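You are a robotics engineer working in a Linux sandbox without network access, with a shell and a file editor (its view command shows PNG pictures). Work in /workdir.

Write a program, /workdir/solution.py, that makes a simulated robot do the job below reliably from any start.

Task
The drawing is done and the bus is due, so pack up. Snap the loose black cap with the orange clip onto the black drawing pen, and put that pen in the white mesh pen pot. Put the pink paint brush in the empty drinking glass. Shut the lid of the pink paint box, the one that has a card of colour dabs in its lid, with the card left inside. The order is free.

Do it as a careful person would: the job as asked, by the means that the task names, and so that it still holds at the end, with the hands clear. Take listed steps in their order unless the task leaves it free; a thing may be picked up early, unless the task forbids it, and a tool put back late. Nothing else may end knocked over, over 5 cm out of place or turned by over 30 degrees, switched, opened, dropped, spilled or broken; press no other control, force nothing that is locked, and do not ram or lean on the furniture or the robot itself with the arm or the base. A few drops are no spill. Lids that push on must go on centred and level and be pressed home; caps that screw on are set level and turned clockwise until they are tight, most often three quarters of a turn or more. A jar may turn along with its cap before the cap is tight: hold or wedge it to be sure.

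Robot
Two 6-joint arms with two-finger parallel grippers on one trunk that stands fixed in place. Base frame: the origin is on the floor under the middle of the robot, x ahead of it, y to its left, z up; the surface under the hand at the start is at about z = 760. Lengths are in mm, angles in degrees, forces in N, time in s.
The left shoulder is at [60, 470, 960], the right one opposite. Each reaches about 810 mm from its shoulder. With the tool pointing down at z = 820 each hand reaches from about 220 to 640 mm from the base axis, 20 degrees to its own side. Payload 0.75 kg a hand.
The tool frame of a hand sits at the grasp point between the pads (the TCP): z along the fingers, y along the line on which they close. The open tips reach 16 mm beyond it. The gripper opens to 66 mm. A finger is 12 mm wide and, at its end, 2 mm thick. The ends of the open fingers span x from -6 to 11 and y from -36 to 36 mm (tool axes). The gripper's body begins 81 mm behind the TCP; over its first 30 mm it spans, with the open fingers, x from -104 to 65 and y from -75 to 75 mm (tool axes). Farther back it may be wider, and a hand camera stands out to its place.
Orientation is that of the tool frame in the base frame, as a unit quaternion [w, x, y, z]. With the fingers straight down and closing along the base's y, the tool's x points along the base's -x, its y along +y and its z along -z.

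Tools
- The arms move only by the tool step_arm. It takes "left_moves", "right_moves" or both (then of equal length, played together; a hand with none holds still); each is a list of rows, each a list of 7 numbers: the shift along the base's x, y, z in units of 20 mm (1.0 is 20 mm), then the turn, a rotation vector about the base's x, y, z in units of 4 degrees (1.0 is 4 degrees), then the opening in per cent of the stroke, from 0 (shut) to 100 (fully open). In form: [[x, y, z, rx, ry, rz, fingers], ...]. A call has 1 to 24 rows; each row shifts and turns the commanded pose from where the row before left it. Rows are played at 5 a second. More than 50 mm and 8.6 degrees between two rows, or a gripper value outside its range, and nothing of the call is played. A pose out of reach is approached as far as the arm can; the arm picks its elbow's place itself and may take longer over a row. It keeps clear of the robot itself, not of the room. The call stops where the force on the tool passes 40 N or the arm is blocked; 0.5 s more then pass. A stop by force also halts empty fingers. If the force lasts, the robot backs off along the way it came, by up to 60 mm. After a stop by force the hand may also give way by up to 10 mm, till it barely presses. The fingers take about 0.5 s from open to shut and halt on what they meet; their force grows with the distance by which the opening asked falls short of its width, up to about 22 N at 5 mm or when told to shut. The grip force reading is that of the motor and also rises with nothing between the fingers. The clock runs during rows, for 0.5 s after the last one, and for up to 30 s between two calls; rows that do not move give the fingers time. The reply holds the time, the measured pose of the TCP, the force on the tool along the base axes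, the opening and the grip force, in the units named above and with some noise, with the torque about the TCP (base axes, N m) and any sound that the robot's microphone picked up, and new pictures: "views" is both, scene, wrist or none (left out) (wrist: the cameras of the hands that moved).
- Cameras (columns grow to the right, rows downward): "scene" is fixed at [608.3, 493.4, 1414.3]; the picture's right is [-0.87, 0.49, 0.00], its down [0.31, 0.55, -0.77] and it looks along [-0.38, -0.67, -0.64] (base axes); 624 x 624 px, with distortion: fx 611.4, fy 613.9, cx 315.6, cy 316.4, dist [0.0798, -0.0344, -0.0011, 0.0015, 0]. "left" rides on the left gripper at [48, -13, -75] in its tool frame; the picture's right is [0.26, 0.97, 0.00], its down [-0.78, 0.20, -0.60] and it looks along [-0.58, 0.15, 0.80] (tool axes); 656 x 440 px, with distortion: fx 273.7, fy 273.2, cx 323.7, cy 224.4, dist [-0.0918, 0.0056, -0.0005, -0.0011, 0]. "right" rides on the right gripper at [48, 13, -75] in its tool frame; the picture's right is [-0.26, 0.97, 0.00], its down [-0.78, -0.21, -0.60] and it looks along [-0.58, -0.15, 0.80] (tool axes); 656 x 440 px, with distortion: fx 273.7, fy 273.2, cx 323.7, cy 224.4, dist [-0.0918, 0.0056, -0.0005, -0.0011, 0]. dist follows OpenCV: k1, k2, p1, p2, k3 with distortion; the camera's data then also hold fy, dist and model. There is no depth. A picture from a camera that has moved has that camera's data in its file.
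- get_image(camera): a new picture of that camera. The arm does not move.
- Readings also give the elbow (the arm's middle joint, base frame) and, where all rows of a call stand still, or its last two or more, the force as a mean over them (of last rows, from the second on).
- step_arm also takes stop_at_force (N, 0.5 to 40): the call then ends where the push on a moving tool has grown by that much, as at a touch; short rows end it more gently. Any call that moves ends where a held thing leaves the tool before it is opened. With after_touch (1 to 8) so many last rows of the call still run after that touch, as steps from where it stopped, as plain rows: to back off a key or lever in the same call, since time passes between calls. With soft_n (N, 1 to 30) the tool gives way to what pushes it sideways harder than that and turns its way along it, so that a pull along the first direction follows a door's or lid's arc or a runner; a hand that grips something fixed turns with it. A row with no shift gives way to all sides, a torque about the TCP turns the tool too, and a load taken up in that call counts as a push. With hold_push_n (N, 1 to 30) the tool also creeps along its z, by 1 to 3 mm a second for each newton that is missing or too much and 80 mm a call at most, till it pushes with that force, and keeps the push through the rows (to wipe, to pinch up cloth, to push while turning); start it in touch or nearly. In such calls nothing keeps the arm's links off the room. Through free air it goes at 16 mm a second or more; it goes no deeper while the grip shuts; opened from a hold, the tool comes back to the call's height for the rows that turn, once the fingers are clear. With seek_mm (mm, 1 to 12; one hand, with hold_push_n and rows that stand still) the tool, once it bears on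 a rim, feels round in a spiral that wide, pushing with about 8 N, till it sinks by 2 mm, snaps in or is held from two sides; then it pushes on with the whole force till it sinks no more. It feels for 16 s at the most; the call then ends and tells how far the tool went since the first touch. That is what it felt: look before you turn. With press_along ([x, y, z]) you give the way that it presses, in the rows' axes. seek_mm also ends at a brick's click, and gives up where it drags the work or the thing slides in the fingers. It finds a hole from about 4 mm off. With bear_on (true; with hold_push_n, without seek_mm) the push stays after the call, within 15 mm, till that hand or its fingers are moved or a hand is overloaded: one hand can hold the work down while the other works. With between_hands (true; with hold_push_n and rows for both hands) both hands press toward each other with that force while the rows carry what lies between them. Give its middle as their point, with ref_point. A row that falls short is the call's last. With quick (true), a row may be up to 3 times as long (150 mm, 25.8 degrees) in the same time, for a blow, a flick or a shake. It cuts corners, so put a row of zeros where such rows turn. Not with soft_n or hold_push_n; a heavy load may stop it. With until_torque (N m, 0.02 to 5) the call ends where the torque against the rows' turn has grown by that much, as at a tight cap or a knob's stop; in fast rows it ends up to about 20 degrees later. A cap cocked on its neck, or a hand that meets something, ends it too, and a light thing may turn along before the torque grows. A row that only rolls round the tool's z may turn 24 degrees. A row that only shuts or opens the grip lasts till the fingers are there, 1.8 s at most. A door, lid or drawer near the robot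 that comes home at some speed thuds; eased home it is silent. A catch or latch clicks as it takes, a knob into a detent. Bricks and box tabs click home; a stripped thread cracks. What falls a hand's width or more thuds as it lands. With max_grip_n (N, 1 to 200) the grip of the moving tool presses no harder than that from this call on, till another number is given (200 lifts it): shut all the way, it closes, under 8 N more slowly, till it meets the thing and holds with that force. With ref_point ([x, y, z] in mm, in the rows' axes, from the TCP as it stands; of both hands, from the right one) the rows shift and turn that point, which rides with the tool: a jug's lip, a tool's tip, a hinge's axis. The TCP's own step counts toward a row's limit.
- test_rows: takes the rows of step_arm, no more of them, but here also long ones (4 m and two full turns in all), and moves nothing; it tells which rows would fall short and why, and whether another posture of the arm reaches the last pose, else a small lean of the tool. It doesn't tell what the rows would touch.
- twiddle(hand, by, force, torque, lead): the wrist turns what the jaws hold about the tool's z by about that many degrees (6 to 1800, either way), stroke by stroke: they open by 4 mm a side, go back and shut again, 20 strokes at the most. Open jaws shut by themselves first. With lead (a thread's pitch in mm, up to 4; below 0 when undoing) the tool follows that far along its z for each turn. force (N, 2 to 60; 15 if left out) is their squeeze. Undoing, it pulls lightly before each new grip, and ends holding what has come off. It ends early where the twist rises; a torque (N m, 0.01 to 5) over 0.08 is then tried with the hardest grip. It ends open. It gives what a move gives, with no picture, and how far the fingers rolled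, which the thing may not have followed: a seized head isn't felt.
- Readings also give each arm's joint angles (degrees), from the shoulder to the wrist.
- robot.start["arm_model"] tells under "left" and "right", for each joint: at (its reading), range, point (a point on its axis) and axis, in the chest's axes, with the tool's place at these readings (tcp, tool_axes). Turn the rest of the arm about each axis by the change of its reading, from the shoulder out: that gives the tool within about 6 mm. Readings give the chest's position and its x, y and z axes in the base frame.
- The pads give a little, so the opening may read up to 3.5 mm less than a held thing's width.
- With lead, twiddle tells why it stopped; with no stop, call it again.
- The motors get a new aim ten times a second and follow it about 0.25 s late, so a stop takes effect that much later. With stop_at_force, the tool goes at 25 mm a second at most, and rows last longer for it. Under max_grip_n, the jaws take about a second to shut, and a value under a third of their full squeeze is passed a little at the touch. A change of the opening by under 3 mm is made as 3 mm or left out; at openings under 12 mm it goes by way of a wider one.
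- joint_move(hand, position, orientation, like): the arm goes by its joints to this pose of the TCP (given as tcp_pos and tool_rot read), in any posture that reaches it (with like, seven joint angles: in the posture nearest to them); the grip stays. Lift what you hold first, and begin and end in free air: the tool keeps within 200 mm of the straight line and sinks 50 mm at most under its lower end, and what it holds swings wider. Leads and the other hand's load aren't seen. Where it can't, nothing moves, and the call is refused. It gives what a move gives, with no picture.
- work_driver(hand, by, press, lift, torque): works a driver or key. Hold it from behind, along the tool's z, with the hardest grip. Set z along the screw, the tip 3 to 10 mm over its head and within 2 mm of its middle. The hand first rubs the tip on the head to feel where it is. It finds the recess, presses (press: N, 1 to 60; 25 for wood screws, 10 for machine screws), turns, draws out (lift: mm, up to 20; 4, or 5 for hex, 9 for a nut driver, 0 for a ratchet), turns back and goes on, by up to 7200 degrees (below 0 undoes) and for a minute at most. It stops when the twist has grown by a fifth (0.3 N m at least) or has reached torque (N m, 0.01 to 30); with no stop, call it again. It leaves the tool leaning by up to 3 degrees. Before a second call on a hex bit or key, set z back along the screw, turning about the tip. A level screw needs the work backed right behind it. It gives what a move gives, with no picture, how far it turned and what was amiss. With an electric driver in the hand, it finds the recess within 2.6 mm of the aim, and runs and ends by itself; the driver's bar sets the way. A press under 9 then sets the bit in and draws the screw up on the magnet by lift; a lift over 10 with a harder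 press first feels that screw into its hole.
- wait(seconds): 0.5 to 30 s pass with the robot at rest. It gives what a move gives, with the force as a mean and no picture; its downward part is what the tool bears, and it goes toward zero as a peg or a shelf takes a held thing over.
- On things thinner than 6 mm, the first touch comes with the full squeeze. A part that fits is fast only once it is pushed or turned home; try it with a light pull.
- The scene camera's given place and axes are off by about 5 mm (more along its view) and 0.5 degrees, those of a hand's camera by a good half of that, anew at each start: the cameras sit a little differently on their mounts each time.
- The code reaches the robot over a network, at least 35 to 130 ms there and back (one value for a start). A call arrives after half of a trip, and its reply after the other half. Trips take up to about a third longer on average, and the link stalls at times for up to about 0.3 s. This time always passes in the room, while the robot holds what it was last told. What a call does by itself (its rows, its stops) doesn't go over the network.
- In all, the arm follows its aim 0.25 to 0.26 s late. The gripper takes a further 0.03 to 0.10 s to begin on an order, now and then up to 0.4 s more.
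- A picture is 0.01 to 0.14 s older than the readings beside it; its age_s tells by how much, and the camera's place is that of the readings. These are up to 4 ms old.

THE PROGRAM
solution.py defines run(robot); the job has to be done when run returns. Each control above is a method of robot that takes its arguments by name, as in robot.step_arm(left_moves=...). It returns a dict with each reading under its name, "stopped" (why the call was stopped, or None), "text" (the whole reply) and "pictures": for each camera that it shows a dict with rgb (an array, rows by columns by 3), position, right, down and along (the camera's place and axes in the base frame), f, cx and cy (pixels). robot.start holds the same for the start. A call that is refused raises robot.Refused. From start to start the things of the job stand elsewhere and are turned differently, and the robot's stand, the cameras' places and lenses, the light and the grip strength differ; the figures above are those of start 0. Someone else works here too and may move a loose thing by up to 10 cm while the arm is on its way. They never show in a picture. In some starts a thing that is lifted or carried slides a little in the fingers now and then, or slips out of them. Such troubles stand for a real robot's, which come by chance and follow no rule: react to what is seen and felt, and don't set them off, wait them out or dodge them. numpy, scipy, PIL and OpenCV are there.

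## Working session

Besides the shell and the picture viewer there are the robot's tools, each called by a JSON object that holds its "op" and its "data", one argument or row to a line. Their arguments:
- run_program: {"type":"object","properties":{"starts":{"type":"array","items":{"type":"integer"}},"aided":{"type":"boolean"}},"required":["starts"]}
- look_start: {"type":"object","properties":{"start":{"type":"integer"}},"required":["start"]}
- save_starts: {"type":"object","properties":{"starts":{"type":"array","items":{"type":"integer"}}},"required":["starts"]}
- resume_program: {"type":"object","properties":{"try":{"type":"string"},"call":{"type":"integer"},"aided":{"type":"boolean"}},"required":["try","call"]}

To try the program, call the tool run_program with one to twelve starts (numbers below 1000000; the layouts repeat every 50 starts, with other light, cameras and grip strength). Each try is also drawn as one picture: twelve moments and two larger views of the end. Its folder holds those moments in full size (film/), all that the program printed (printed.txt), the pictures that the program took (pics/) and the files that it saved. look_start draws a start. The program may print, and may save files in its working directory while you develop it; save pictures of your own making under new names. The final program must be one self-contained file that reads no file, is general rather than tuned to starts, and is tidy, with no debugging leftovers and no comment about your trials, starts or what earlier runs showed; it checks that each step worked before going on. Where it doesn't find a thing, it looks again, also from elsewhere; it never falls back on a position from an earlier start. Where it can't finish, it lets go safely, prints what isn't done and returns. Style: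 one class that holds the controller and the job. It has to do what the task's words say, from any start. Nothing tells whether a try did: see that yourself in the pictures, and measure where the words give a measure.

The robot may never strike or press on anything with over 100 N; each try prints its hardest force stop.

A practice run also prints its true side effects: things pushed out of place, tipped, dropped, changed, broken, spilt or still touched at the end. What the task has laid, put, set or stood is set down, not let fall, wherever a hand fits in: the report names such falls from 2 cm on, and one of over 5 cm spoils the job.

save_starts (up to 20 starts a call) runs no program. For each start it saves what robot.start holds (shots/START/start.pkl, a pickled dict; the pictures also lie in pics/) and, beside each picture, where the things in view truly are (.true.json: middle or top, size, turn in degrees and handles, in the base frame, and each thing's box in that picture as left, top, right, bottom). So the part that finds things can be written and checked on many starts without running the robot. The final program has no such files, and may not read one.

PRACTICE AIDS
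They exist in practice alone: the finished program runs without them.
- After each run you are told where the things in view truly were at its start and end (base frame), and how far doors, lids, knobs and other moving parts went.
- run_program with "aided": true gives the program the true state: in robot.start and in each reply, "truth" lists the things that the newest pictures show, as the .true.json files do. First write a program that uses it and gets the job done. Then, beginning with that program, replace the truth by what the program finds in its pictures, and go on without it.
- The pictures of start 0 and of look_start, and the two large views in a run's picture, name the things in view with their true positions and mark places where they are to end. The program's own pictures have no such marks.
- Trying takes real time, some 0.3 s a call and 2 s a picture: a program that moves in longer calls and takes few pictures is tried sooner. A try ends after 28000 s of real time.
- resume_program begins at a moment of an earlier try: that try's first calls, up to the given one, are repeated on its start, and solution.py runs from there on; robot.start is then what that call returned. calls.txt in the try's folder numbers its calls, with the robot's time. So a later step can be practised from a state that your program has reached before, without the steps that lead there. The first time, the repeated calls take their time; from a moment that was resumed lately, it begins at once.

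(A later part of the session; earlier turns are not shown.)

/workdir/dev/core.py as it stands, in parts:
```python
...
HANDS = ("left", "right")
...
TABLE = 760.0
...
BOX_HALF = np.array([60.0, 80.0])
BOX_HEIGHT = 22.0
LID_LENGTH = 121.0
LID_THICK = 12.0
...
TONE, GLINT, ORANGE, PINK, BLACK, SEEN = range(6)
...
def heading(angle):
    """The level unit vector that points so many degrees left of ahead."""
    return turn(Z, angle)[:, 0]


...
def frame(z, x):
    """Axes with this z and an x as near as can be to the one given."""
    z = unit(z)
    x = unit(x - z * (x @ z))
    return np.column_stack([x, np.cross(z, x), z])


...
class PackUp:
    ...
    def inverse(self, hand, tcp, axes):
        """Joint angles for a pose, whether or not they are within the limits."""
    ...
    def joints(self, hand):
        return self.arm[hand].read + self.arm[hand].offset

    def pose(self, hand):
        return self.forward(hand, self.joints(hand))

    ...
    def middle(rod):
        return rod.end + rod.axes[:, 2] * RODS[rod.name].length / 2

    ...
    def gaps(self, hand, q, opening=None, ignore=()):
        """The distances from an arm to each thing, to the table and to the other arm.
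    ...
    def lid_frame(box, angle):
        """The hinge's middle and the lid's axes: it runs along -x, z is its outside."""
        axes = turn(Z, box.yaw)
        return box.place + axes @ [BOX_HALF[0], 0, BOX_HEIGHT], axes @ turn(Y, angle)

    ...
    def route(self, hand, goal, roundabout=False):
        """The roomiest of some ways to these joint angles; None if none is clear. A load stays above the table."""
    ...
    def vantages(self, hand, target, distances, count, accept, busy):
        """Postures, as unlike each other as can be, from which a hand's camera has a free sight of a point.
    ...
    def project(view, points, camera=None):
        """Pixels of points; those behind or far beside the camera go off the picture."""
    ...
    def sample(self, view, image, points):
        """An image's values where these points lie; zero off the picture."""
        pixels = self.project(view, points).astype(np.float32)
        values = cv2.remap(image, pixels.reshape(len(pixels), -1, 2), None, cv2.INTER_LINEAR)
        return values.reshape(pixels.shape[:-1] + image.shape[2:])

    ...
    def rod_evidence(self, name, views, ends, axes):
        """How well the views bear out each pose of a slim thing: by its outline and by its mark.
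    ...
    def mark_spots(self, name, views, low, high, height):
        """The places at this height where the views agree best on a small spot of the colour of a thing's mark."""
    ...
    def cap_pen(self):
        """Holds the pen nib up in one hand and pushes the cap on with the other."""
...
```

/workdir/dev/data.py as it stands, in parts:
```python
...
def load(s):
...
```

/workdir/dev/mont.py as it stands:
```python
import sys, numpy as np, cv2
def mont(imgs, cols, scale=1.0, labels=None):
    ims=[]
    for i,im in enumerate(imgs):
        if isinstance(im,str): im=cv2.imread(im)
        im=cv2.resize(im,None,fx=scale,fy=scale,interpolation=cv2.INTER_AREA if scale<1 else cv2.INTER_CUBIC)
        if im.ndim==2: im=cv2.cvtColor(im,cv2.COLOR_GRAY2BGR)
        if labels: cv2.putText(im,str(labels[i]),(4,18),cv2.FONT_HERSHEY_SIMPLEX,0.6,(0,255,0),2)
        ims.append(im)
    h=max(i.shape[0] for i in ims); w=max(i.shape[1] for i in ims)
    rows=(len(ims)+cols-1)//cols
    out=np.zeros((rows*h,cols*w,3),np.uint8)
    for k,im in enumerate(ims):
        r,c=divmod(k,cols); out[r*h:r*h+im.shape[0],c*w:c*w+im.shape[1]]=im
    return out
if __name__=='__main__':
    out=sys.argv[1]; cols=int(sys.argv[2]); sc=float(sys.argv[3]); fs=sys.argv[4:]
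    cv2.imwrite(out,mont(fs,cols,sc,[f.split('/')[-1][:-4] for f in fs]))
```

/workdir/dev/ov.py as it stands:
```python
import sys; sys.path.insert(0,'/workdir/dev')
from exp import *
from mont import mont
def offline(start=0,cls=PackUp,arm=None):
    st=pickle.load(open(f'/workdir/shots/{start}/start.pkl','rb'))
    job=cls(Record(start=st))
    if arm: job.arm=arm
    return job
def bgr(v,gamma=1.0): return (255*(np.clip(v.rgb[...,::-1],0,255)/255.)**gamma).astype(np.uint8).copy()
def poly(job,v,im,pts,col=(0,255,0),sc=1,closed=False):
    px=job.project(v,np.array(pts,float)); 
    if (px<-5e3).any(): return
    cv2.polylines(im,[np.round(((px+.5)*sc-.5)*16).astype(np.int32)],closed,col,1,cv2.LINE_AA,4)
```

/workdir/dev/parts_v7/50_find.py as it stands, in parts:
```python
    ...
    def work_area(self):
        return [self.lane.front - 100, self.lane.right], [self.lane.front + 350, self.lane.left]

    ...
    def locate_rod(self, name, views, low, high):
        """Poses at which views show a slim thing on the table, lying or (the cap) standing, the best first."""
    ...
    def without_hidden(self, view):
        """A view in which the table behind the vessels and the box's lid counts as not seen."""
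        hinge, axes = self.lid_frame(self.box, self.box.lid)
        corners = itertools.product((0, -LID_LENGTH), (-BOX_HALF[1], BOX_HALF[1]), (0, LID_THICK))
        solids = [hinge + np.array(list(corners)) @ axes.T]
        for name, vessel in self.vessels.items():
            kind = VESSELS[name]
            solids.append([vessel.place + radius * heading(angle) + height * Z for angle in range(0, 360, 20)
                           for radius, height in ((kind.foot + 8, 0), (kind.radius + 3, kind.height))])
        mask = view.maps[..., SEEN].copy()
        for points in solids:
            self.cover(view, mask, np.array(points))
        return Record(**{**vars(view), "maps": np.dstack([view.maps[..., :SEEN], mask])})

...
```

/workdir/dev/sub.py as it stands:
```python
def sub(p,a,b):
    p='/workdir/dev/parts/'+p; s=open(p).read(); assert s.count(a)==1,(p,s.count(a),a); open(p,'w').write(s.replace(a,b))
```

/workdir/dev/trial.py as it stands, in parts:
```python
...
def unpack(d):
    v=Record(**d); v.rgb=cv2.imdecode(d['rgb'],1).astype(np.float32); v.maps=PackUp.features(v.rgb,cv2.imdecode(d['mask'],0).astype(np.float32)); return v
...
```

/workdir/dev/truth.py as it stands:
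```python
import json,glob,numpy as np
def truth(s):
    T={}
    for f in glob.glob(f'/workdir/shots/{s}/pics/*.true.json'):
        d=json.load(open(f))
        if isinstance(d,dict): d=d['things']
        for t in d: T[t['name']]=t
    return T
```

```bash
cd /workdir && cat dev/show.py; ls runs/039_start50/*.pkl; grep -v "check \|SLID" runs/039_start54/out.txt | cut -c1-170 | sed -n 1,75p
```

```text
"""show.py out.png scale file.pkl...: the kept views with the fitted rod and the mask's edge drawn in"""
from ov import *
from trial import unpack
def draw(job,v,rods,sc=1,gamma=0.7):
    im=bgr(v,gamma)
    if sc!=1: im=cv2.resize(im,None,fx=sc,fy=sc,interpolation=cv2.INTER_CUBIC)
    m=cv2.resize(v.maps[...,SEEN].astype(np.uint8),None,fx=sc,fy=sc,interpolation=0)
    im[cv2.morphologyEx(m,cv2.MORPH_GRADIENT,np.ones((2,2)))>0]=(255,120,0)
    for rod,col in rods:
        k=RODS[rod.name]; st,r=k.profile; a=rod.axes[:,2]; ac=unit(np.cross(a,rod.end-v.place))
        for side in (-1,1): poly(job,v,im,[rod.end+s*a+side*(q+0.0)*ac for s,q in zip(st,r)],col,sc)
        poly(job,v,im,[rod.end-2*ac,rod.end+2*ac],col,sc)
    return im
if __name__=='__main__':
    job=offline(0); ims=[]
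    for f in sys.argv[3:]:
        d=pickle.load(open(f,'rb'))
        for v in d['views'][-3:]:
            v=unpack(v); ims.append(draw(job,v,[(d[k],c) for k,c in (('rod',(0,255,0)),) if k in d]))
    cv2.imwrite(sys.argv[1],mont(ims,3 if len(ims)>4 else 2,float(sys.argv[2])))
runs/039_start50/v01_find_cap.pkl
runs/039_start50/v02_find_pen.pkl
runs/039_start50/v03_hover_pen.pkl
runs/039_start50/v04_hover_cap.pkl
runs/039_start50/v05_inspect_pen.pkl
runs/039_start50/v06_find_cap.pkl
runs/039_start50/v07_find_cap.pkl
runs/039_start50/v08_find_cap.pkl
runs/039_start50/v09_find_cap.pkl
runs/039_start50/v10_lost_cap.pkl
runs/039_start50/v11_find_cap.pkl
runs/039_start50/v12_lost_cap.pkl
runs/039_start50/v13_find_glass.pkl
runs/039_start50/v14_find_brush.pkl
runs/039_start50/v15_hover_brush.pkl
runs/039_start50/v16_find_glass.pkl
runs/039_start50/v17_find_brush.pkl
runs/039_start50/v18_hover_brush.pkl
runs/039_start50/v19_inspect_brush.pkl
runs/039_start50/v20_in_glass.pkl
FAULTS [['cap', 4, 0.7, None], ['capped pen', 3, 0.5, None]]
70 t146 box [397.32 132.04 760.  ] 0.0 116.5
101 t192 stock pot 0.38 glass 0.43 brush 0.65 pen 0.30 cap 0.35
101 t192 DONE take_stock
state saved at call 101 t 191.8
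105 t209   watcher [('right', 321, 33)]
105 t209     box seen [0.  0.5 0. ] -0.1 22 pans
109 t216     box seen [0.  0.1 0. ] 0.0 22 pans
  [call 117 t 234.3 ] heard: click
119 t238 DONE shut_lid
state saved at call 119 t 237.7
131 t260 found cap 0.30 err [1.5 1.2 0.5] tilt 0/0 3 views
142 t284 found pen 0.29 err [0.7 0.4 0. ] tilt 90/90 3 views
142 t284   pick pen right [  0.2   0.    0.5 -18.   -0.8] score 17 [ 46.  45.  78.  -7.  35. -41.]
148 t297   hover moved False 0.30 [-0.4  0.5  0. ]
152 t302     grip right 8.5 tip z 4.4 drift [-0.   0.2 -0.1]
154 t305   picked along 53.9 off 7.4 slant 76.2 width 8.5
154 t305   pick cap left [ 0.3  0.9  1.   0.1 -0.7] score 24 [ 49.  44.  76.  14.  50. -55.]
159 t316   hover moved False 0.19 [ 0.6 -0.3  0. ]
163 t322     grip left 10.8 tip z 16.2 drift [-0.3 -0.  -0.4]
165 t324   picked along 24.8 off -1.0 slant 164.6 width 10.8
165 t324   meeting (93, array([ 394.,   -1.,  809., -114.,  178.,   28.,  -87.]))
177 t368   inspect pen 7.3 3 | was along 53.9 off 7.4 slant 76.2 err [-2.3 -2.   2.3] tilt 2/3 | now along 51.5 off 9.8 slant 74.9 err [-0.2 -0.4  0. ] tilt 1/3
178 t373 FAULT drop cap left [ 387.   25. 1014.] in work_cap_over
  [call 179 t 375.8 ] heard: thud
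179 t376 TROUBLE cap_pen : Trouble('the cap did not snap on')
205 t429 found cap 0.31 err [ 1.6 -1.1 -0.3] tilt 90/90 6 views
205 t429   pick cap left [ 0.2  0.   0.1 -3.3 -0.3] score 26 [ 64.  55.  63. -36.  42.  73.]
211 t441   hover moved False 0.22 [-1.6  1.   0. ]
215 t447     grip left 12.4 tip z 4.3 drift [-0.1  0.1  0.2]
217 t450   picked along 13.2 off 5.9 slant 55.6 width 12.2
217 t450   set down right pen
224 t476   let go right pen [759.0, 774.0] err [-1.  -0.4 -0.4] tilt 90/89
227 t480   set down left cap
230 t495   let go left cap [760.0, 773.0] err [ 0.2 -0.3  0.6] tilt 88/92
233 t500 TROUBLE cap_pen : Trouble('the hands cannot meet to pass the cap on')
245 t524 found cap 0.28 err [ 1.2  0.9 -0.3] tilt 90/90 3 views
266 t563 found pen 0.23 err [ 1.7 -0.1  0. ] tilt 90/90 6 views
266 t563   pick pen right [ 0.2  0.5  0.5  2.8 -0.6] score 33 [ 57.  44.  79. -15.  50.  74.]
270 t570   hover moved False 0.24 [-0.4  0.2  0. ]
274 t575     grip right 8.5 tip z 2.1 drift [ 0.  -0.3  0.2]
276 t578   picked along 57.5 off 5.8 slant 76.5 width 8.5
276 t578   pick cap left [ 0.   0.   0.2 -0.6 -0.1] score 33 [ 64.  49.  73. -39.  46.  83.]
282 t593   hover moved False 0.24 [2.  0.3 0. ]
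286 t598     grip left 12.2 tip z 3.6 drift [-1.1  0.   0.9]
288 t601   picked along 13.3 off 5.4 slant 57.6 width 12.2
288 t601   set down right pen
293 t624   let go right pen [760.0, 773.0] err [ 0.6  0.9 -0.1] tilt 90/89
296 t628   set down left cap
299 t643   let go left cap [761.0, 773.0] err [-0.4  0.9  0. ] tilt 89/91
302 t647 TROUBLE cap_pen : Trouble('the hands cannot meet to pass the cap on')
315 t675 found cap 0.26 err [ 0.6  0.9 -0.3] tilt 90/90 3 views
336 t719 found pen 0.35 err [-0.4 -0.2  0. ] tilt 90/90 6 views
336 t719   pick pen right [ 0.1  0.   0.   0.1 -0.4] score 21 [49. 44. 78.  1. 48. -8.]
343 t735   hover moved False 0.34 [-0.8 -0.7  0. ]
347 t740     grip right 8.6 tip z 1.4 drift [0.1 0.2 0. ]
349 t743   picked along 99.7 off 5.2 slant 79.6 width 8.6
349 t743   meeting (93, array([ 409.,  -20.,  799., -104.,  125.,  -17.,   80.]))
363 t790   inspect pen 15.5 3 | was along 99.7 off 5.2 slant 79.6 err [ 0.5 -1.3  0.4] tilt 55/55 | now along 100.3 off 6.2 slant 80.1 err [ 0.4 -0.1 -0.4] tilt 56/55
376 t818   pick cap right [ 0.9  0.   0.  12.2 -0.9] score 27 [46. 46. 77. 25. 55. 55.]
385 t834   hover moved False 0.20 [-0.5 -0.6  0. ]
389 t839     ~ MOVED cap [1. 3. 0.] to [370.0, -34.0, 766.0] 90
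389 t839     grip right 12.6 tip z 3.9 drift [ 0.1 -0.2 -0. ]
391 t842   picked along 25.1 off 6.3 slant 107.7 width 12.6
391 t842   meeting (95, array([427.,  -6., 791., 146., 180., -18.,  85.]))
403 t895   inspect pen 7.6 3 | was along 55.4 off -1.1 slant 67.0 err [-0.6  0.9  1.9] tilt 0/2 | now along 53.7 off 0.1 slant 65.5 err [0.9 0.4 0.2] tilt 2/2
419 t948     worked over True (3) 5 8 10 13 14 17 18 (26) [-1.8  0.3 25.7]
420 t950     press 3 [-1.7  0.2 26.2] nib z 919 F [-0.  4. -9.] [0. 3. 6.]
  [call 421 t 950.6 ] heard: snap
421 t951     press 6 [-1.8  0.3 26.9] nib z 920 F [  1.  -2. -11.] [-1.  1.  8.]
422 t952     press 0 [-1.6 -0.3 27.5] nib z 920 F [ 3. -5. -3.] [-1.  1. -3.]
427 t964 DONE cap_pen
state saved at call 427 t 964.5
439 t989 found pot 0.41 [ 0.9 -0.9] 3 views
439 t989   plan_stow right (45, array([ 31.,  17., -23.]))
```

```bash
cd /workdir/dev && export OMP_NUM_THREADS=1 && python3 show.py ../view/a.png 0.9 ../runs/039_start50/v09_find_cap.pkl ../runs/039_start50/v19_inspect_brush.pkl && cat ov.py | head -40; cat parts/40_box.py | sed -n 1,185p
```

```text
import sys; sys.path.insert(0,'/workdir/dev')
from exp import *
from mont import mont
def offline(start=0,cls=PackUp,arm=None):
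    st=pickle.load(open(f'/workdir/shots/{start}/start.pkl','rb'))
    job=cls(Record(start=st))
    if arm: job.arm=arm
    return job
def bgr(v,gamma=1.0): return (255*(np.clip(v.rgb[...,::-1],0,255)/255.)**gamma).astype(np.uint8).copy()
def poly(job,v,im,pts,col=(0,255,0),sc=1,closed=False):
    px=job.project(v,np.array(pts,float)); 
    if (px<-5e3).any(): return
    cv2.polylines(im,[np.round(((px+.5)*sc-.5)*16).astype(np.int32)],closed,col,1,cv2.LINE_AA,4)
    # ------------------------------------------- the paint box and calibration

    def pan_template(self, yaw, step):
        """The tray of pans from above, as level_grid would show it, and its mask."""
        reach = 84.0
        local = self.level_grid([-reach] * 2, [reach + step / 2] * 2, 0.0, step / 2)[..., :2]
        local = local @ turn(Z, yaw)[:2, :2] + PANS.mean(0)[:2]
        offset = np.abs(local[:, :, None] - PANS[:, :2]) - [8.5, 7.5]
        nearest = offset.max(-1).argmin(-1)
        outside = offset.max(-1).min(-1)
        image = np.where((outside < 0)[..., None], PAN_COLOURS[nearest], 225)
        return blur(image, 1.2)[::2, ::2], (outside < 6)[::2, ::2].astype(np.float32)

    def pan_candidates(self, view, low, high, yaws):
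        """Poses at which a view shows a tray of paint pans, the best first."""
        step = 3.0
        grid = self.level_grid(low, high, TABLE + PANS[0, 2], step / 2)
        image = blur(self.sample(view, view.rgb, grid), 1.2)[::2, ::2]
        grid = grid[::2, ::2]
        image -= blur(image.mean(2), 5)[..., None]
        found = []
        for yaw in yaws:
            template, mask = self.pan_template(yaw, step)
            template -= (blur(template.mean(2) * mask, 5) / (blur(mask, 5) + 1e-6))[..., None]
            template = (template - template[mask > 0].mean(0)) * mask[..., None]
            energy = cv2.matchTemplate((image ** 2).sum(2), mask, cv2.TM_CCORR) + 300 * mask.sum()
            score = cv2.matchTemplate(image, template, cv2.TM_CCORR) / np.sqrt(energy * (template ** 2).sum())
            for _ in range(2):
                row, column = np.unravel_index(score.argmax(), score.shape)
                middle = grid[row + len(mask) // 2, column + len(mask) // 2]
                found.append(Record(score=score[row, column], yaw=yaw, lid=0.0,
                                    place=middle - turn(Z, yaw) @ PANS.mean(0)))
                score[max(row - 25, 0):row + 25, max(column - 25, 0):column + 25] = -1
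        best = []
        for box in sorted(found, key=lambda box: -box.score):
            if box.score > 0.3 and all(np.linalg.norm(box.place - kept.place) > 100 for kept in best):
                best.append(box)
        return best

    def pan_pixels(self, view, box):
        """Which pans a view shows and where, from a rough pose of the box in it."""
        darkest = blur(view.rgb.min(2), 0.6)
        tray = cv2.morphologyEx(darkest, cv2.MORPH_CLOSE, np.ones((41, 41), np.uint8))
        _, _, stats, centres = cv2.connectedComponentsWithStats(
            (darkest < 0.6 * tray).astype(np.uint8), connectivity=4)
        pans = box.place + PANS @ turn(Z, box.yaw).T
        camera = view.place, view.axes
        for tolerance in (0.45, 0.3, 0.15, 0.08):
            pixels = self.project(view, pans, camera)
            spans = np.stack([self.project(view, pans + turn(Z, box.yaw) @ side, camera) - pixels
                              for side in (17 * X, 15 * Y)], axis=-1)
            area = np.abs(np.linalg.det(spans)) + 1e-6
            apart = np.linalg.norm(pixels[:, None] - centres, axis=2)
            apart[np.abs(np.log(stats[:, 4] / area[:, None])) > 0.4] = np.inf
            good = apart.min(1) < tolerance * np.sqrt(area)
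            if good.sum() < 12:
                return None
            seen = centres[apart.argmin(1)[good]]

            def moved(change):
                twist = rotation(change[3:])
                return box.place + twist @ (view.place - box.place) + change[:3], twist @ view.axes

            change = least_squares(lambda change: (self.project(view, pans[good], moved(change)) - seen).ravel(),
                                   np.zeros(6), loss="soft_l1").x
            camera = moved(change)
        return Record(view=view, pans=PANS[good], pixels=seen, camera=camera)

    def sight_pans(self, view, turned=9):
        """The pans as a view shows them, near where the box was last seen and turned by so much at most."""
        box = self.box
        yaws = box.yaw + np.arange(-turned, turned + 1, 3)
        for rough in self.pan_candidates(view, box.place - 200, box.place + 200, yaws)[:1]:
            return self.pan_pixels(view, rough)
        return None

    def box_pose(self, sighting):
        """The place and the turn of the box whose pans were sighted."""
        sighting.view.place, sighting.view.axes = self.hand_camera(sighting.view.camera, sighting.view.q)
        seen = self.unproject(sighting.view, sighting.pixels, TABLE + PANS[0, 2])
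        a, b = (points[:, 0] + 1j * points[:, 1] for points in (sighting.pans, seen))
        yaw = np.angle(np.vdot(a - a.mean(), b - b.mean()), deg=True)
        return seen.mean(0) - turn(Z, yaw) @ sighting.pans.mean(0), yaw

    def check_box(self, views):
        """Notes where views show the open box, and raises if that is not where it was."""
        for sighting in filter(None, (self.sight_pans(view, 60) for view in views)):
            before = Record(**vars(self.box))
            self.box.place, self.box.yaw = self.box_pose(sighting)
            angle, contrast = self.lid_opening(sighting.view, self.box)
            if contrast > 25 and abs(angle - self.box.lid) > 8:
                self.box.lid = angle
            if (np.linalg.norm(self.box.place - before.place) > 8 or abs(self.box.yaw - before.yaw) > 4
                    or self.box.lid != before.lid):
                raise Trouble("the paint box has been moved")

    def lid_opening(self, view, box, camera=None):
        """The angle at which a view shows the card of dabs in a box's lid, and how clearly."""
        paint = blur(view.rgb.max(2) - view.rgb.min(2) + (255 - view.rgb.min(2)) / 2, 0.7)
        seen = Record(**{**vars(view), **dict(zip(("place", "axes"), camera or ()))})
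        best = 0.0, 0.0
        for angle in np.arange(40, 186, 1.5):
            hinge, axes = self.lid_frame(box, angle)
            dabs, between = (self.sample(seen, paint, hinge + (DABS + shift) @ axes.T)
                             for shift in ([0, 0, 0], [10, 8.5, 0]))
            if (seen.place - hinge) @ axes[:, 2] < 0:
                best = max(best, (np.median((dabs - between) * (between > 0)), angle))
        return best[::-1]

    def find_box(self):
        """Looks from above for a tray of pans with a card of dabs in its lid."""
        for ahead, side, tilt in itertools.product((250, 300), (170, -170, 330, -330), (8, 25)):
            hand = HANDS[side < 0]
            self.park(self.other(hand))
            self.travel(hand, self.inverse(hand, np.array([ahead, side, 1070.0]), turn(Y, -tilt) @ frame(-Z, -X)))
            view = self.look(hand)
            for box in self.pan_candidates(view, [200, side - 400], [800, side + 400], np.arange(-180, 180, 6))[:3]:
                sighting = self.pan_pixels(view, box)
                if sighting:
                    box.lid, contrast = self.lid_opening(view, box, sighting.camera)
                    if contrast > 25:
                        self.box = box
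                        return self.mark_lane(self.lane.sighting if self.lane else sighting)
        raise Trouble("the paint box with the card of dabs was not found")

    def mark_lane(self, sighting):
        """The stretch of table, beside the box as first sighted, to which the arms keep when they are low."""
        (x, y, _), _ = self.box_pose(sighting)
        self.lane = Record(front=x - 60, left=y + 210, right=y - 640, sighting=sighting)

    def fit_calibration(self, sightings):
        """Fits the arms' errors and the box's pose to the pans seen; gives each sighting's miss."""
        spread = np.r_[np.tile([2, 0.7, 0.7, 3, 3, 3, 2, 2, 7, 0.3, 0.3, 0.3, 0.5, 0.5], 2), 100, 100, 20]
        place, yaw = self.box.place, self.box.yaw

        def misses(values):
            for arm, own in zip(self.arm.values(), values[:28].reshape(2, 14)):
                arm.offset, arm.mount, arm.stand = own[:6], own[6:12], rotation([*own[12:], 0])
            self.box.place, self.box.yaw = place + [*values[28:30], 0], yaw + values[30]
            return [self.project(each.view, self.box.place + each.pans @ turn(Z, self.box.yaw).T,
                                 self.hand_camera(each.view.camera, each.view.q)) - each.pixels
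                    for each in sightings]

        def residuals(values):
            # A shift of the whole grid in a picture is mostly play in the joints.
            parts = [np.r_[(miss - miss.mean(0)).ravel() / 0.25, miss.mean(0) / 0.4] for miss in misses(values)]
            return np.r_[np.concatenate(parts), values / spread]

        values = least_squares(residuals, np.zeros(31), x_scale=spread).x
        return np.array([np.sqrt((miss ** 2).sum(1).mean()) for miss in misses(values)])

    def calibrate(self):
        """Finds where the hands and their cameras truly are, with the pans as the target."""
        sightings = []
        for hand in HANDS:
            self.park(self.other(hand))
            axes = turn(Z, self.box.yaw)
            views = self.look_at(hand, self.box.place + axes @ PANS.mean(0), (190, 320), 9,
                                 lambda sight: sight[2] < -0.6 and sight @ axes[:, 0] > -0.15)
            sightings += filter(None, map(self.sight_pans, views))
        while min(sum(each.view.camera == hand for each in sightings) for hand in HANDS) >= 6:
            errors = self.fit_calibration(sightings)
            if errors.max() < 2:
                for each in sightings:
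                    each.view.place, each.view.axes = self.hand_camera(each.view.camera, each.view.q)
                self.box.lid = max((self.lid_opening(each.view, self.box) for each in sightings),
                                   key=lambda found: found[1])[0]
                return self.mark_lane(self.lane.sighting)
            sightings.pop(errors.argmax())
        raise Trouble("too few good views of the paint pans")

    def survey(self):
        """Pictures that cover the table where the hands may work."""
        views = []
        for hand in HANDS[::-1]:
            self.make_way(self.other(hand), self.box.place - 200 * Y)
            for y in np.arange(self.lane.right + 130, self.lane.left - 150, 140):
                for x in self.lane.front + np.array([30, 190]):
                    if (y > 50) == (hand == "left"):
                        views += self.look_at(hand, np.array([x, y, TABLE]), (250, 300), 1,
                                              lambda sight: sight[2] < -0.85)
        if not views:
            raise Trouble("no hand gets a view of the table")
        return views
```

View /workdir/view/a.png

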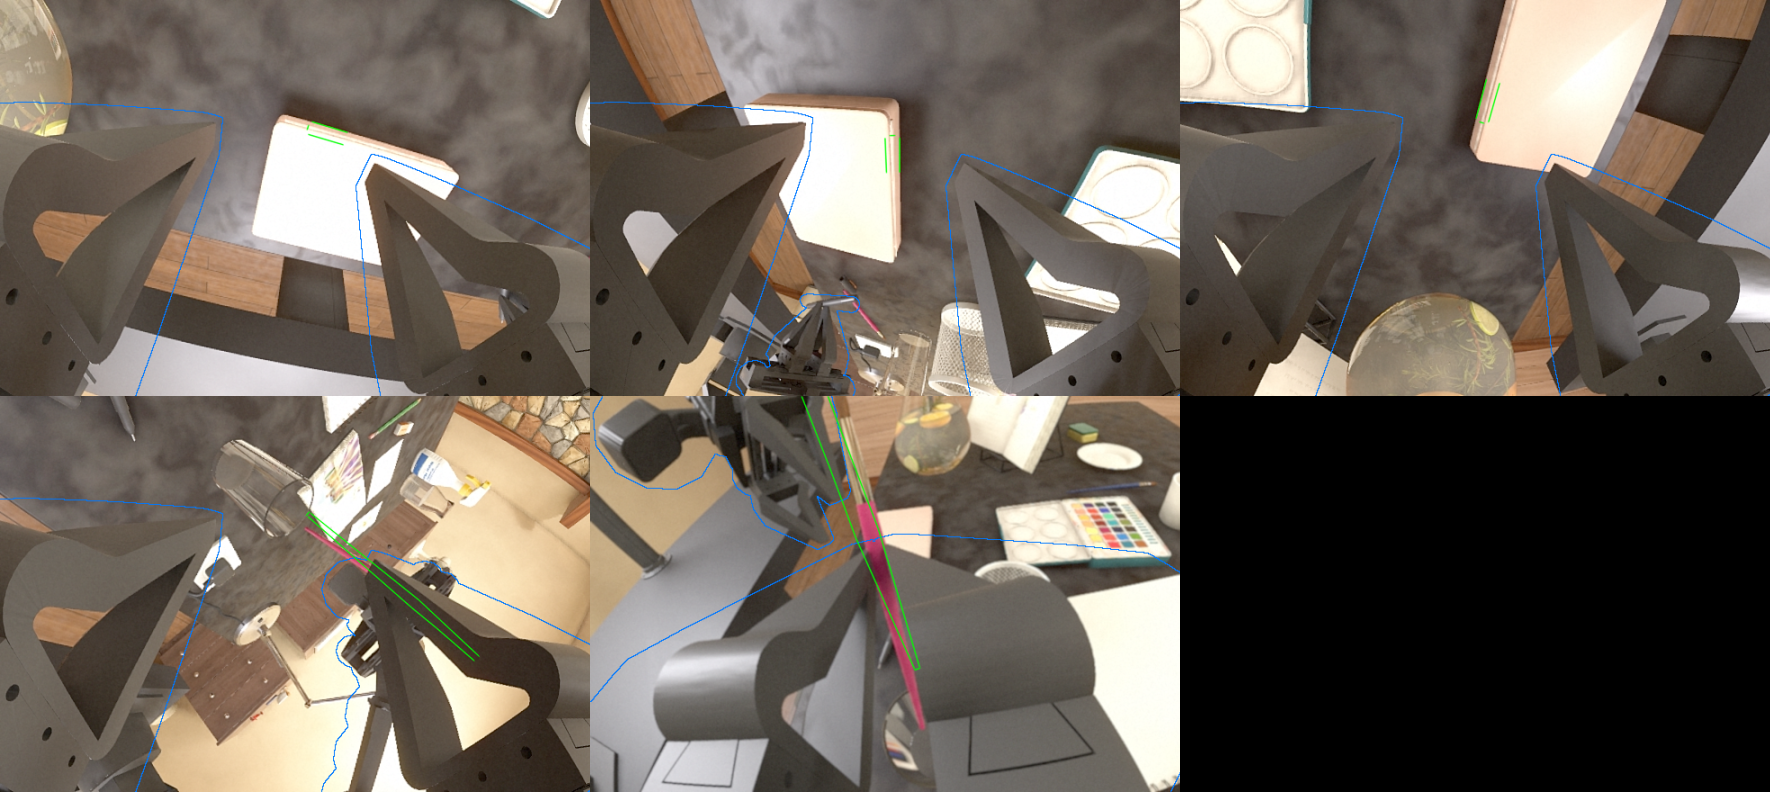

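```bash
cd /workdir/dev && export OMP_NUM_THREADS=1 && python3 - <<'E'
from sub import sub
sub('50_find.py','''        """A view in which the table behind the vessels and the box's lid counts as not seen."""
        hinge, axes = self.lid_frame(self.box, self.box.lid)
        corners = itertools.product((0, -LID_LENGTH), (-BOX_HALF[1], BOX_HALF[1]), (0, LID_THICK))
        solids = [hinge + np.array(list(corners)) @ axes.T]
''','''        """A view in which the table behind the vessels and the box counts as not seen."""
        solids = []
        for angle, thickness in ((self.box.lid, LID_THICK), (0, -BOX_HEIGHT)):
            hinge, axes = self.lid_frame(self.box, angle)
            corners = itertools.product((3, -LID_LENGTH - 3), (-BOX_HALF[1] - 3, BOX_HALF[1] + 3), (0, thickness))
            solids.append(hinge + np.array(list(corners)) @ axes.T)
''')
E
./build.sh; cat > t16.py <<'E'
from ov import *
from trial import unpack
from show import draw
job=offline(0)
d=pickle.load(open(sys.argv[1],'rb')); job.box,job.lane,job.vessels=d['box'],d['lane'],d['vessels']
vs=[unpack(v) for v in d['views']]; t=d['truth']['cap'][0]; print(len(vs),t)
ims=[]
for i,v in enumerate(vs):
    px=job.project(v,t[None])[0]; h=job.without_hidden(v); seen=job.sample(h,h.maps,t[None,None])[0,0,SEEN]
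    print(i,v.camera,round(np.linalg.norm(v.place-t)),np.round(px),seen)
    if seen>.5 and np.linalg.norm(v.place-t)<420:
        x,y=px.astype(int); im=cv2.copyMakeBorder(bgr(v,.7),40,40,40,40,cv2.BORDER_CONSTANT)[y:y+80,x:x+80]; im=cv2.resize(im,None,fx=3,fy=3,interpolation=cv2.INTER_CUBIC); cv2.putText(im,str(i),(3,15),0,.5,(0,255,0)); ims.append(im)
cv2.imwrite('../view/a.png',mont(ims,6,1))
for a,b in eval(sys.argv[2]):
    for r in job.locate_rod('cap',vs[a:b],*job.work_area())[:4]: print(a,b,np.round(job.middle(r)),'%.2f'%r.score,round(r.axes[2,2]))
E
python3 t16.py ../runs/039_start50/v10_lost_cap.pkl "[(3,15)]"
```

```text
30 [ 373.02 -123.97  767.  ]
0 left 342 [ 446. -159.] 0.0
1 left 395 [301. 304.] 1.0
2 left 380 [477. 252.] 0.0
3 left 374 [518. 265.] 0.0
4 left 403 [292. 306.] 1.0
5 left 299 [-10000. -10000.] 0.0
6 left 302 [-10000. -10000.] 0.0
7 left 355 [376. 392.] 0.0
8 left 393 [547. 228.] 0.0
9 left 401 [505. 274.] 0.0
10 left 379 [428. 312.] 0.0
11 left 298 [-10000. -10000.] 0.0
12 left 308 [-10000. -10000.] 0.0
13 left 380 [283. 290.] 1.0
14 left 351 [530. 237.] 0.0
15 left 307 [448. 240.] 0.0
16 left 374 [392. 223.] 1.0
17 left 255 [ 491. -111.] 0.0
18 left 299 [-10000. -10000.] 0.0
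19 left 380 [448. 305.] 0.0
20 left 372 [554. 266.] 0.0
21 left 334 [588. 302.] 0.0
22 left 368 [524. 254.] 0.0
23 left 297 [-10000. -10000.] 0.0
24 left 358 [398. 233.] 0.0
25 left 374 [369. 231.] 1.0
26 left 314 [461. 236.] 0.0
27 left 366 [512. 267.] 0.0
28 left 398 [313. 298.] 1.0
29 left 280 [-10000. -10000.] 0.0
3 15 [ 374. -123.  766.] 0.13 0
3 15 [610. 143. 766.] 0.10 0
3 15 [ 411. -328.  766.] 0.10 0
3 15 [622. 145. 766.] 0.08 0
```

View /workdir/view/a.png

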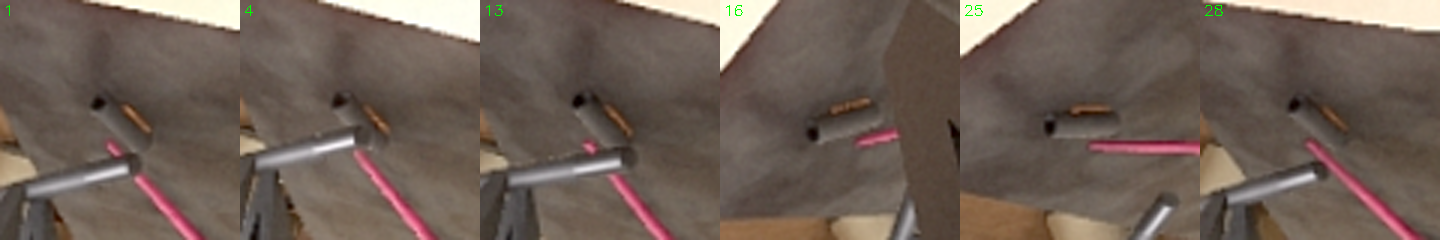

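```bash
cd /workdir/dev && export OMP_NUM_THREADS=1 && cat exp.py | sed -n 1,80p; cat dry.py; grep -n "get_image" ../runs/039_start50/calls.txt | awk '{print $1,$2,$3,$4,$5,$6}' | sed -n 40,140p | tr '\n' ';' | cut -c1-3000
```

```text
import sys, pickle, time, traceback; sys.path.insert(0,'/workdir/dev')
from core import *
np.set_printoptions(precision=2,suppress=True,linewidth=160)
LOG=None
def log(*a):
    global LOG
    if LOG is None: LOG=open('out.txt','w')
    print(*a,file=LOG,flush=True)
class Spy:
    """wraps the robot: counts calls, logs sounds and stops"""
    def __init__(s,robot): s.r=robot; s.start=robot.start; s.Refused=robot.Refused; s.n=0; s.truth={}; s.note(robot.start)
    def note(s,d):
        for t in d.get('truth') or []: s.truth[t['name']]=t
    def __getattr__(s,name):
        f=getattr(s.r,name)
        def g(**k):
            try: d=f(**k)
            except s.Refused as e: log('  [refused',name,str(e)[:200],']'); raise
            s.n+=1; s.note(d); s.last=d
            ex=[l for l in d['text'].split('\n') if not l.startswith(('t:','left_','right_','chest','right joints','left joints','stops so','truth','hardest press'))]
            if ex and name!='get_image': log('  [call',s.n,'t',d.get('t'),']',' | '.join(ex)[:300])
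            return d
        return g
def T(job,key):
    return [t for n,t in job.robot.truth.items() if key in n][0]
def truth_world(job):
    lid=T(job,'box lid'); job.box=Record(place=np.array(lid['pivot'])-[60,80,22],yaw=0.,lid=lid['now'])
    for n,k,r,h in (('pot','pen pot',41,98),('glass','drinking glass',38,105)):
        job.things[n]=Record(place=np.r_[T(job,k)['centre'][:2],TABLE],radius=r,height=h)
    job.lane=Record(front=job.box.place[0]-60,left=job.box.place[1]+210,right=job.box.place[1]-640)
    job.things['cap']=Record(place=job.box.place+[-10,-101,0],radius=7,height=37)
def dump(obj,name):
    def strip(o):
        if isinstance(o,Record):
            d=dict(vars(o))
            if 'rgb' in d: d['rgb']=d['rgb'].astype(np.uint8)
            return Record(**{k:strip(v) for k,v in d.items()})
        if isinstance(o,(list,tuple)): return [strip(x) for x in o]
        if isinstance(o,dict): return {k:strip(v) for k,v in o.items()}
        return o
    pickle.dump(strip(obj),open(name,'wb'))
def save_state(job,name):
    pickle.dump({k:v for k,v in vars(job).items() if k not in('robot','state')},open(name,'wb'))
    log('state saved at call',job.robot.n,'t',job.state['t'])
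def load_state(cls,robot,name):
    job=cls.__new__(cls); vars(job).update(pickle.load(open(name,'rb'))); job.robot=Spy(robot); job.note(job.robot.wait(seconds=0.5))
    return job
"""Kinematic dry run: no physics, truth instead of vision."""
from ov import *
from truth import truth
import exp
class Dry(PackUp):
    verbose=True
    def setup(s,start):
        s.number=start; s.T=truth(start); s.state=dict(s.state); s.out=[]; s.rows=0; s.looks=0
        g=lambda k:([t for n,t in s.T.items() if k in n] or [None])[0]
        lid=g('box lid'); s.box=Record(place=np.array(lid['pivot'])-[60,80,22],yaw=0.,lid=112.7); x,y,_=s.box.place; s.lane=Record(front=x-60,left=y+210,right=y-640)
        for n,k in (('pot','pen pot'),('glass','drinking')): s.vessels[n]=Record(place=np.r_[g(k)['centre'][:2],TABLE],score=1)
        def lying(n,c,yaw): a=heading(yaw); return Record(name=n,end=np.r_[c[:2],TABLE+RODS[n].radius]-a*RODS[n].length/2,axes=frame(a,-Z),score=1,sure=False)
        s.rods['pen']=lying('pen',g('drawing pen')['centre'],90); b=g('round paint'); s.rods['brush']=lying('brush',b['centre'],b['yaw'])
        s.rods['cap']=Record(name='cap',end=s.box.place+[-10,-101,0],axes=frame(Z,-Y),score=1,sure=False)
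        for h in HANDS: s.park(h)
        return s
    def say(s,*a): s.out.append(' '.join(map(str,a)))
    def follow(s,h,path,**k): s.arm[h].read=np.array(path[-1]); s.arm[h].aim=s.arm[h].read.copy(); s.rows+=len(path); return True
    def command(s,aims): return True
    def relax(s,*h): pass
    def settle(s,*a,**k): pass
    def press(s,*a): s.heard+='click snap'; return True
    def grip(s,h,o,**k): s.arm[h].opening=o; s.state[h+'_grip_width']=o or 8; return o or 8
    def look(s,h,shown=None): s.looks+=1; return Record(camera=h)
    def sight_pans(s,v,t=0): return None
    def vessel_moved(s,n,v): return False
    def watch_over(s,plan,target,*a):
        v=super().watch_over(plan,target,*a); h=s.other(plan.hand); c=s.hand_camera(h,s.arm[h].read)[0]; s.say('  watcher',h,v and (round(np.linalg.norm(c-target)),round(90-angle_between(c-target,Z)))); s.blind+=not v; return v
    blind=0
    def locate_rod(s,n,views,*a): s.say('  find',n,[v.camera[0] for v in views]); return [Record(**{**vars(s.rods[n]),'score':1})]
    def locate_vessel(s,n,views,*a): s.say('  find',n,[v.camera[0] for v in views]); return s.vessels[n]
    def streak_in(s,*a): return 1
    def route(s,h,goal,*a):
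        s.goal=goal; r=super().route(h,goal,*a)
        if not r: pickle.dump((h,{k:v for k,v in vars(s).items() if k!='robot'}),open('/tmp/route_%d_%d.pkl'%(s.number,s.rows),'wb'))
        return r
    notes=''
    def again(s,f,*a):
        for i in range(4):
            try: return f(*a)
            except Trouble as e:
                s.notes+=' | '+str(e)+' '+'>'.join(f.name for f in traceback.extract_tb(e.__traceback__)[1:]); s.say('  TROUBLE',e)
                if i==3: raise
    def let_go(s,h,**k):
        r=s.held(h); s.say('  let go',h,r.name,np.round(s.middle(r)),np.round(r.axes[:,2],1)); super().let_go(h,**k)
    def rod_moved(s,*a): return False
    def fit_load(s,load,tcp,axes,views): s.say('  inspect',load.name,len(views)); return Record(name=load.name,end=tcp+axes@load.end,axes=axes@load.axes,score=9)
    def pick(s,rod,plan): s.say('  pick',rod.name,plan.hand,np.round(plan.values,1),'score %.0f'%plan.score,np.round(plan.postures[-1])); super().pick(rod,plan)
    def plan_meeting(s,*a):
        t0=time.process_time(); p=super().plan_meeting(*a); s.say('  meeting',a[0],a[3],p and (round(p.score),np.round(p.values[:7]),np.round(p.holder.postures[0]),np.round(p.mover.postures[1])),'%.1fs'%(time.process_time()-t0)); return p
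    def plan_stow(s,h,l,n,like=None):
        p=super().plan_stow(h,l,n,like)
        if l is s.arm[h].load: s.say('  plan_stow',h,n,p and (round(p.score),np.round(p.values),np.round(p.postures[1])))
        return p
def one(start):
    t0=time.process_time(); job=offline(start,Dry).setup(start); res='OK'
    try: [job.again(*a) for a in ((job.shut_lid,),(job.cap_pen,),(job.stow,'capped pen','pot'),(job.stow,'brush','glass'))]; res+=job.notes
    except Trouble as e: res='TROUBLE '+str(e)+' '+'>'.join(f.name for f in traceback.extract_tb(e.__traceback__)); pickle.dump({k:v for k,v in vars(job).items() if k not in('robot',)},open('/tmp/dry%d.pkl'%start,'wb'))
    except Exception: res=traceback.format_exc()
    return '%d box %s: %s  blind %d rows %d looks %d cpu %.0f'%(start,job.box.place[:2],res,job.blind,job.rows,job.looks,time.process_time()-t0),job.out
if __name__=='__main__':
    from multiprocessing import Pool
    v=sys.argv[1]=='v'; starts=list(map(int,sys.argv[2:])) or range(30)
    for head,out in Pool(2).imap(one,starts):
        print(head,flush=True)
        if v: print('\n'.join(out))
        elif 'OK' not in head: print('\n'.join(out[-2:]))
167:167 352.0 s get_image  ;170:170 355.9 s get_image  ;173:173 361.7 s get_image  ;213:213 454.8 s get_image  ;216:216 459.9 s get_image  ;220:220 471.4 s get_image  ;226:226 488.6 s get_image  ;229:229 491.9 s get_image  ;232:232 495.6 s get_image  ;235:235 498.9 s get_image  ;238:238 502.5 s get_image  ;241:241 505.9 s get_image  ;244:244 510.2 s get_image  ;247:247 513.5 s get_image  ;252:252 527.0 s get_image  ;257:257 541.5 s get_image  ;260:260 547.3 s get_image  ;264:264 555.4 s get_image  ;268:268 563.7 s get_image  ;271:271 568.1 s get_image  ;276:276 581.9 s get_image  ;281:281 597.7 s get_image  ;284:284 602.4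 s get_image  ;287:287 606.0 s get_image  ;291:291 614.6 s get_image  ;294:294 619.5 s get_image  ;298:298 628.9 s get_image  ;302:302 640.8 s get_image  ;306:306 652.1 s get_image  ;309:309 658.4 s get_image  ;313:313 666.6 s get_image  ;316:316 669.8 s get_image  ;319:319 675.9 s get_image  ;323:323 684.0 s get_image  ;326:326 688.9 s get_image  ;331:331 703.2 s get_image  ;335:335 711.6 s get_image  ;339:339 721.1 s get_image  ;342:342 725.3 s get_image  ;346:346 735.9 s get_image  ;349:349 741.8 s get_image  ;353:353 753.4 s get_image  ;357:357 762.4 s get_image  ;361:361 773.9 s get_image  ;364:364 778.5 s get_image  ;368:368 791.8 s get_image  ;371:371 796.3 s get_image  ;375:375 806.8 s get_image  ;380:380 822.5 s get_image  ;383:383 827.2 s get_image  ;386:386 830.8 s get_image  ;390:390 843.7 s get_image  ;393:393 848.5 s get_image  ;397:397 857.6 s get_image  ;401:401 869.0 s get_image  ;405:405 877.8 s get_image  ;408:408 882.5 s get_image  ;412:412 890.5 s get_image  ;415:415 895.2 s get_image  ;419:419 906.0 s get_image  ;423:423 914.3 s get_image  ;427:427 925.6 s get_image  ;430:430 929.9 s get_image  ;434:434 938.4 s get_image  ;437:437 941.7 s get_image  ;441:441 953.5 s get_image  ;445:445 962.5 s get_image  ;449:449 973.0 s get_image  ;452:452 978.0 s get_image  ;456:456 986.3 s get_image  ;459:459 989.5 s get_image  ;464:464 1002.6 s get_image  ;468:468 1011.2 s get_image  ;472:472 1022.4 s get_image  ;475:475 1026.1 s get_image  ;479:479 1034.0 s get_image  ;482:482 1039.1 s get_image  ;487:487 1052.4 s get_image  ;493:493 1071.3 s get_image  ;496:496 1074.4 s get_image  ;499:499 1077.8 s get_image  ;503:503 1086.1 s get_image  ;506:506 1090.6 s get_image  ;510:510 1102.3 s get_image  ;514:514 1114.8 s get_image  ;517:517 1118.1 s get_image  ;520:520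 1122.0 s get_image  ;523:523 1126.2 s get_image  ;526:526 1129.8 s get_image  ;529:529 1132.9 s get_image  ;532:532 1136.8 s get_image  ;535:535 1140.1 s get_image  ;540:540 1154.3 s get_image  ;545:545 1170.5 s get_image  ;549:549 1180.9 s get_image  ;553:553 1188.9 s get_image  ;557:557 1196.4 s get_image  ;560:560 1199.8 s get_image  ;564:564 1212.2 s get_image  ;568:568 1224.4 s get_image  ;572:572 1235.5 s get_image  ;
```

```bash
cd /workdir/dev && export OMP_NUM_THREADS=1 && cat > t17.py <<'E'
from ov import *
import trial, faulty
job=offline(0); vars(job).update(pickle.load(open('../runs/039_start50/cap_pen.state','rb')))
for h in HANDS: print(h,np.round(job.joints(h)),np.round(job.pose(h)[0]),job.arm[h].load and job.arm[h].load.name,np.round(job.gaps(h,job.joints(h))))
print(job.rods.keys())
for rep in range(2):
  for y in np.arange(job.lane.right + 130, job.lane.left - 150, 140):
    for x in job.lane.front + np.array([30, 190]):
        t0=time.time(); qs=job.vantages('right',np.array([x,y,TABLE]),(250,300),1,lambda s:s[2]<-.85,None)
        print(round(x),round(y),len(qs),[bool(job.route('right',q)) for q in qs],'%.1f'%(time.time()-t0))
  job.arm['left'].read=job.inverse('left',job.arm['left'].shoulder+[190,-150,150],frame(-Z,-heading(-35)))
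E
python3 t17.py; sed -n 299,325p ../runs/039_start50/calls.txt | cut -c1-150
```

```text
left [ 46.  33.  75.  -3.  77. 135.] [400. 132. 883.] None [216. 318. 287. 164.  57. 622.  83.  71. 158.  95. 109.]
right [ 66.  36. 101. -48.  69.  51.] [ 344. -171.  811.] pen [112. 115.  25.  50. 315. 337.  96.  85.  34.  21. 109.]
dict_keys(['brush'])
368 -430 1 [True] 0.7
528 -430 1 [True] 0.2
368 -290 1 [True] 0.2
528 -290 1 [True] 0.2
368 -150 1 [True] 0.1
528 -150 1 [True] 0.2
368 -10 1 [True] 0.1
528 -10 1 [True] 0.2
368 130 0 [] 0.7
528 130 1 [True] 0.8
368 -430 1 [True] 0.2
528 -430 1 [True] 0.2
368 -290 1 [True] 0.2
528 -290 1 [True] 0.2
368 -150 1 [True] 0.1
528 -150 1 [True] 0.2
368 -10 1 [True] 0.1
528 -10 1 [True] 0.2
368 130 0 [] 0.8
528 130 1 [True] 0.5
299 635.4 s step_arm
300 639.6 s step_arm
301 640.7 s wait
302 640.8 s get_image
303 646.4 s step_arm
304 651.0 s step_arm
305 652.0 s wait
306 652.1 s get_image
307 657.2 s step_arm
308 658.3 s wait
309 658.4 s get_image
310 661.1 s step_arm
311 665.2 s step_arm
312 666.5 s wait
313 666.6 s get_image
314 668.6 s step_arm
315 669.7 s wait
316 669.8 s get_image
317 674.5 s step_arm
318 675.6 s wait
319 675.9 s get_image
320 678.4 s step_arm
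321 682.8 s step_arm
322 683.9 s wait
323 684.0 s get_image
324 687.7 s step_arm
325 688.8 s wait
```

```bash
cd /workdir/dev && export OMP_NUM_THREADS=1 && python3 t16.py ../runs/039_start50/v06_find_cap.pkl "[(0,3),(3,13)]" | grep -v " 0.0$"; python3 t16.py ../runs/039_start50/v11_find_cap.pkl "[(0,10)]" | grep -v " 0.0$"
```

```text
24 [ 373.02 -123.97  767.  ]
0 left 223 [320. 160.] 1.0
1 left 249 [308. 114.] 1.0
2 left 192 [369. 105.] 1.0
5 right 358 [621. 125.] 1.0
7 right 279 [543.  78.] 1.0
9 right 291 [121. 228.] 1.0
10 right 240 [129.  15.] 1.0
13 left 413 [330. 338.] 1.0
14 left 435 [329. 314.] 1.0
15 left 418 [338. 318.] 1.0
18 left 339 [312. 247.] 1.0
22 left 396 [308. 290.] 1.0
0 3 [ 412. -320.  766.] 0.08 0
0 3 [ 408. -288.  778.] 0.07 1
0 3 [246.  35. 778.] 0.05 1
0 3 [ 238. -226.  766.] 0.02 0
3 13 [ 413. -317.  766.] 0.11 0
3 13 [ 411. -297.  778.] 0.08 1
3 13 [ 377. -127.  766.] 0.08 0
3 13 [285. -26. 778.] 0.06 1
15 [ 373.02 -123.97  767.  ]
2 right 308 [360.  32.] 1.0
4 right 279 [412.  78.] 1.0
7 right 268 [213. 193.] 1.0
10 left 385 [379. 361.] 1.0
0 10 [ 427. -327.  778.] 0.10 1
0 10 [ 423. -314.  766.] 0.08 0
0 10 [ 284. -375.  778.] 0.05 1
0 10 [240. -74. 766.] 0.04 0
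```

```bash
cd /workdir/dev && export OMP_NUM_THREADS=1 && cat >> t16.py <<'E'
if len(sys.argv)>3:
    a,b=eval(sys.argv[3]); hv=[job.without_hidden(v) for v in vs[a:b]]
    print('seeds',np.round(job.mark_spots('cap',hv,t-170,t+170,TABLE+5.7)[:8]).tolist())
    for r in job.locate_rod('cap',vs[a:b],t-30,t+30)[:3]:
        print(np.round(job.middle(r)),'%.2f'%r.score,np.round(r.axes[:,2],1),np.round(r.axes[:,0],1),job.rod_evidence('cap',hv,r.end[None],r.axes[None]).ravel())
    ims=[]
    for v in vs[a:b]:
        x,y=job.project(v,t[None])[0].astype(int)
        for im in (bgr(v,.7),np.dstack([v.maps[...,ORANGE]*255]*3).astype(np.uint8)): ims.append(cv2.resize(cv2.copyMakeBorder(im,40,40,40,40,0)[y:y+80,x:x+80],None,fx=3,fy=3,interpolation=cv2.INTER_CUBIC))
    cv2.imwrite('../view/a.png',mont(ims,6,1))
E
python3 t16.py ../runs/039_start50/v06_find_cap.pkl "[]" "(0,3)" | tail -4
```

```text
seeds [[203.0, -294.0], [203.0, -274.0], [203.0, -255.0], [203.0, -235.0], [203.0, -216.0], [203.0, -196.0], [203.0, -177.0], [203.0, -157.0]]
[ 375. -125.  766.] 0.08 [-0.4  0.9  0. ] [-0.9 -0.4 -0.1] [15.05 33.63  0.    2.13]
[ 377. -131.  766.] 0.07 [ 0.4 -0.9  0. ] [0.1 0.  1. ] [14.02 33.55  0.    2.4 ]
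[ 374. -115.  766.] 0.05 [ 0.7 -0.7  0. ] [0.7 0.7 0. ] [11.47 35.09  0.    2.33]
```

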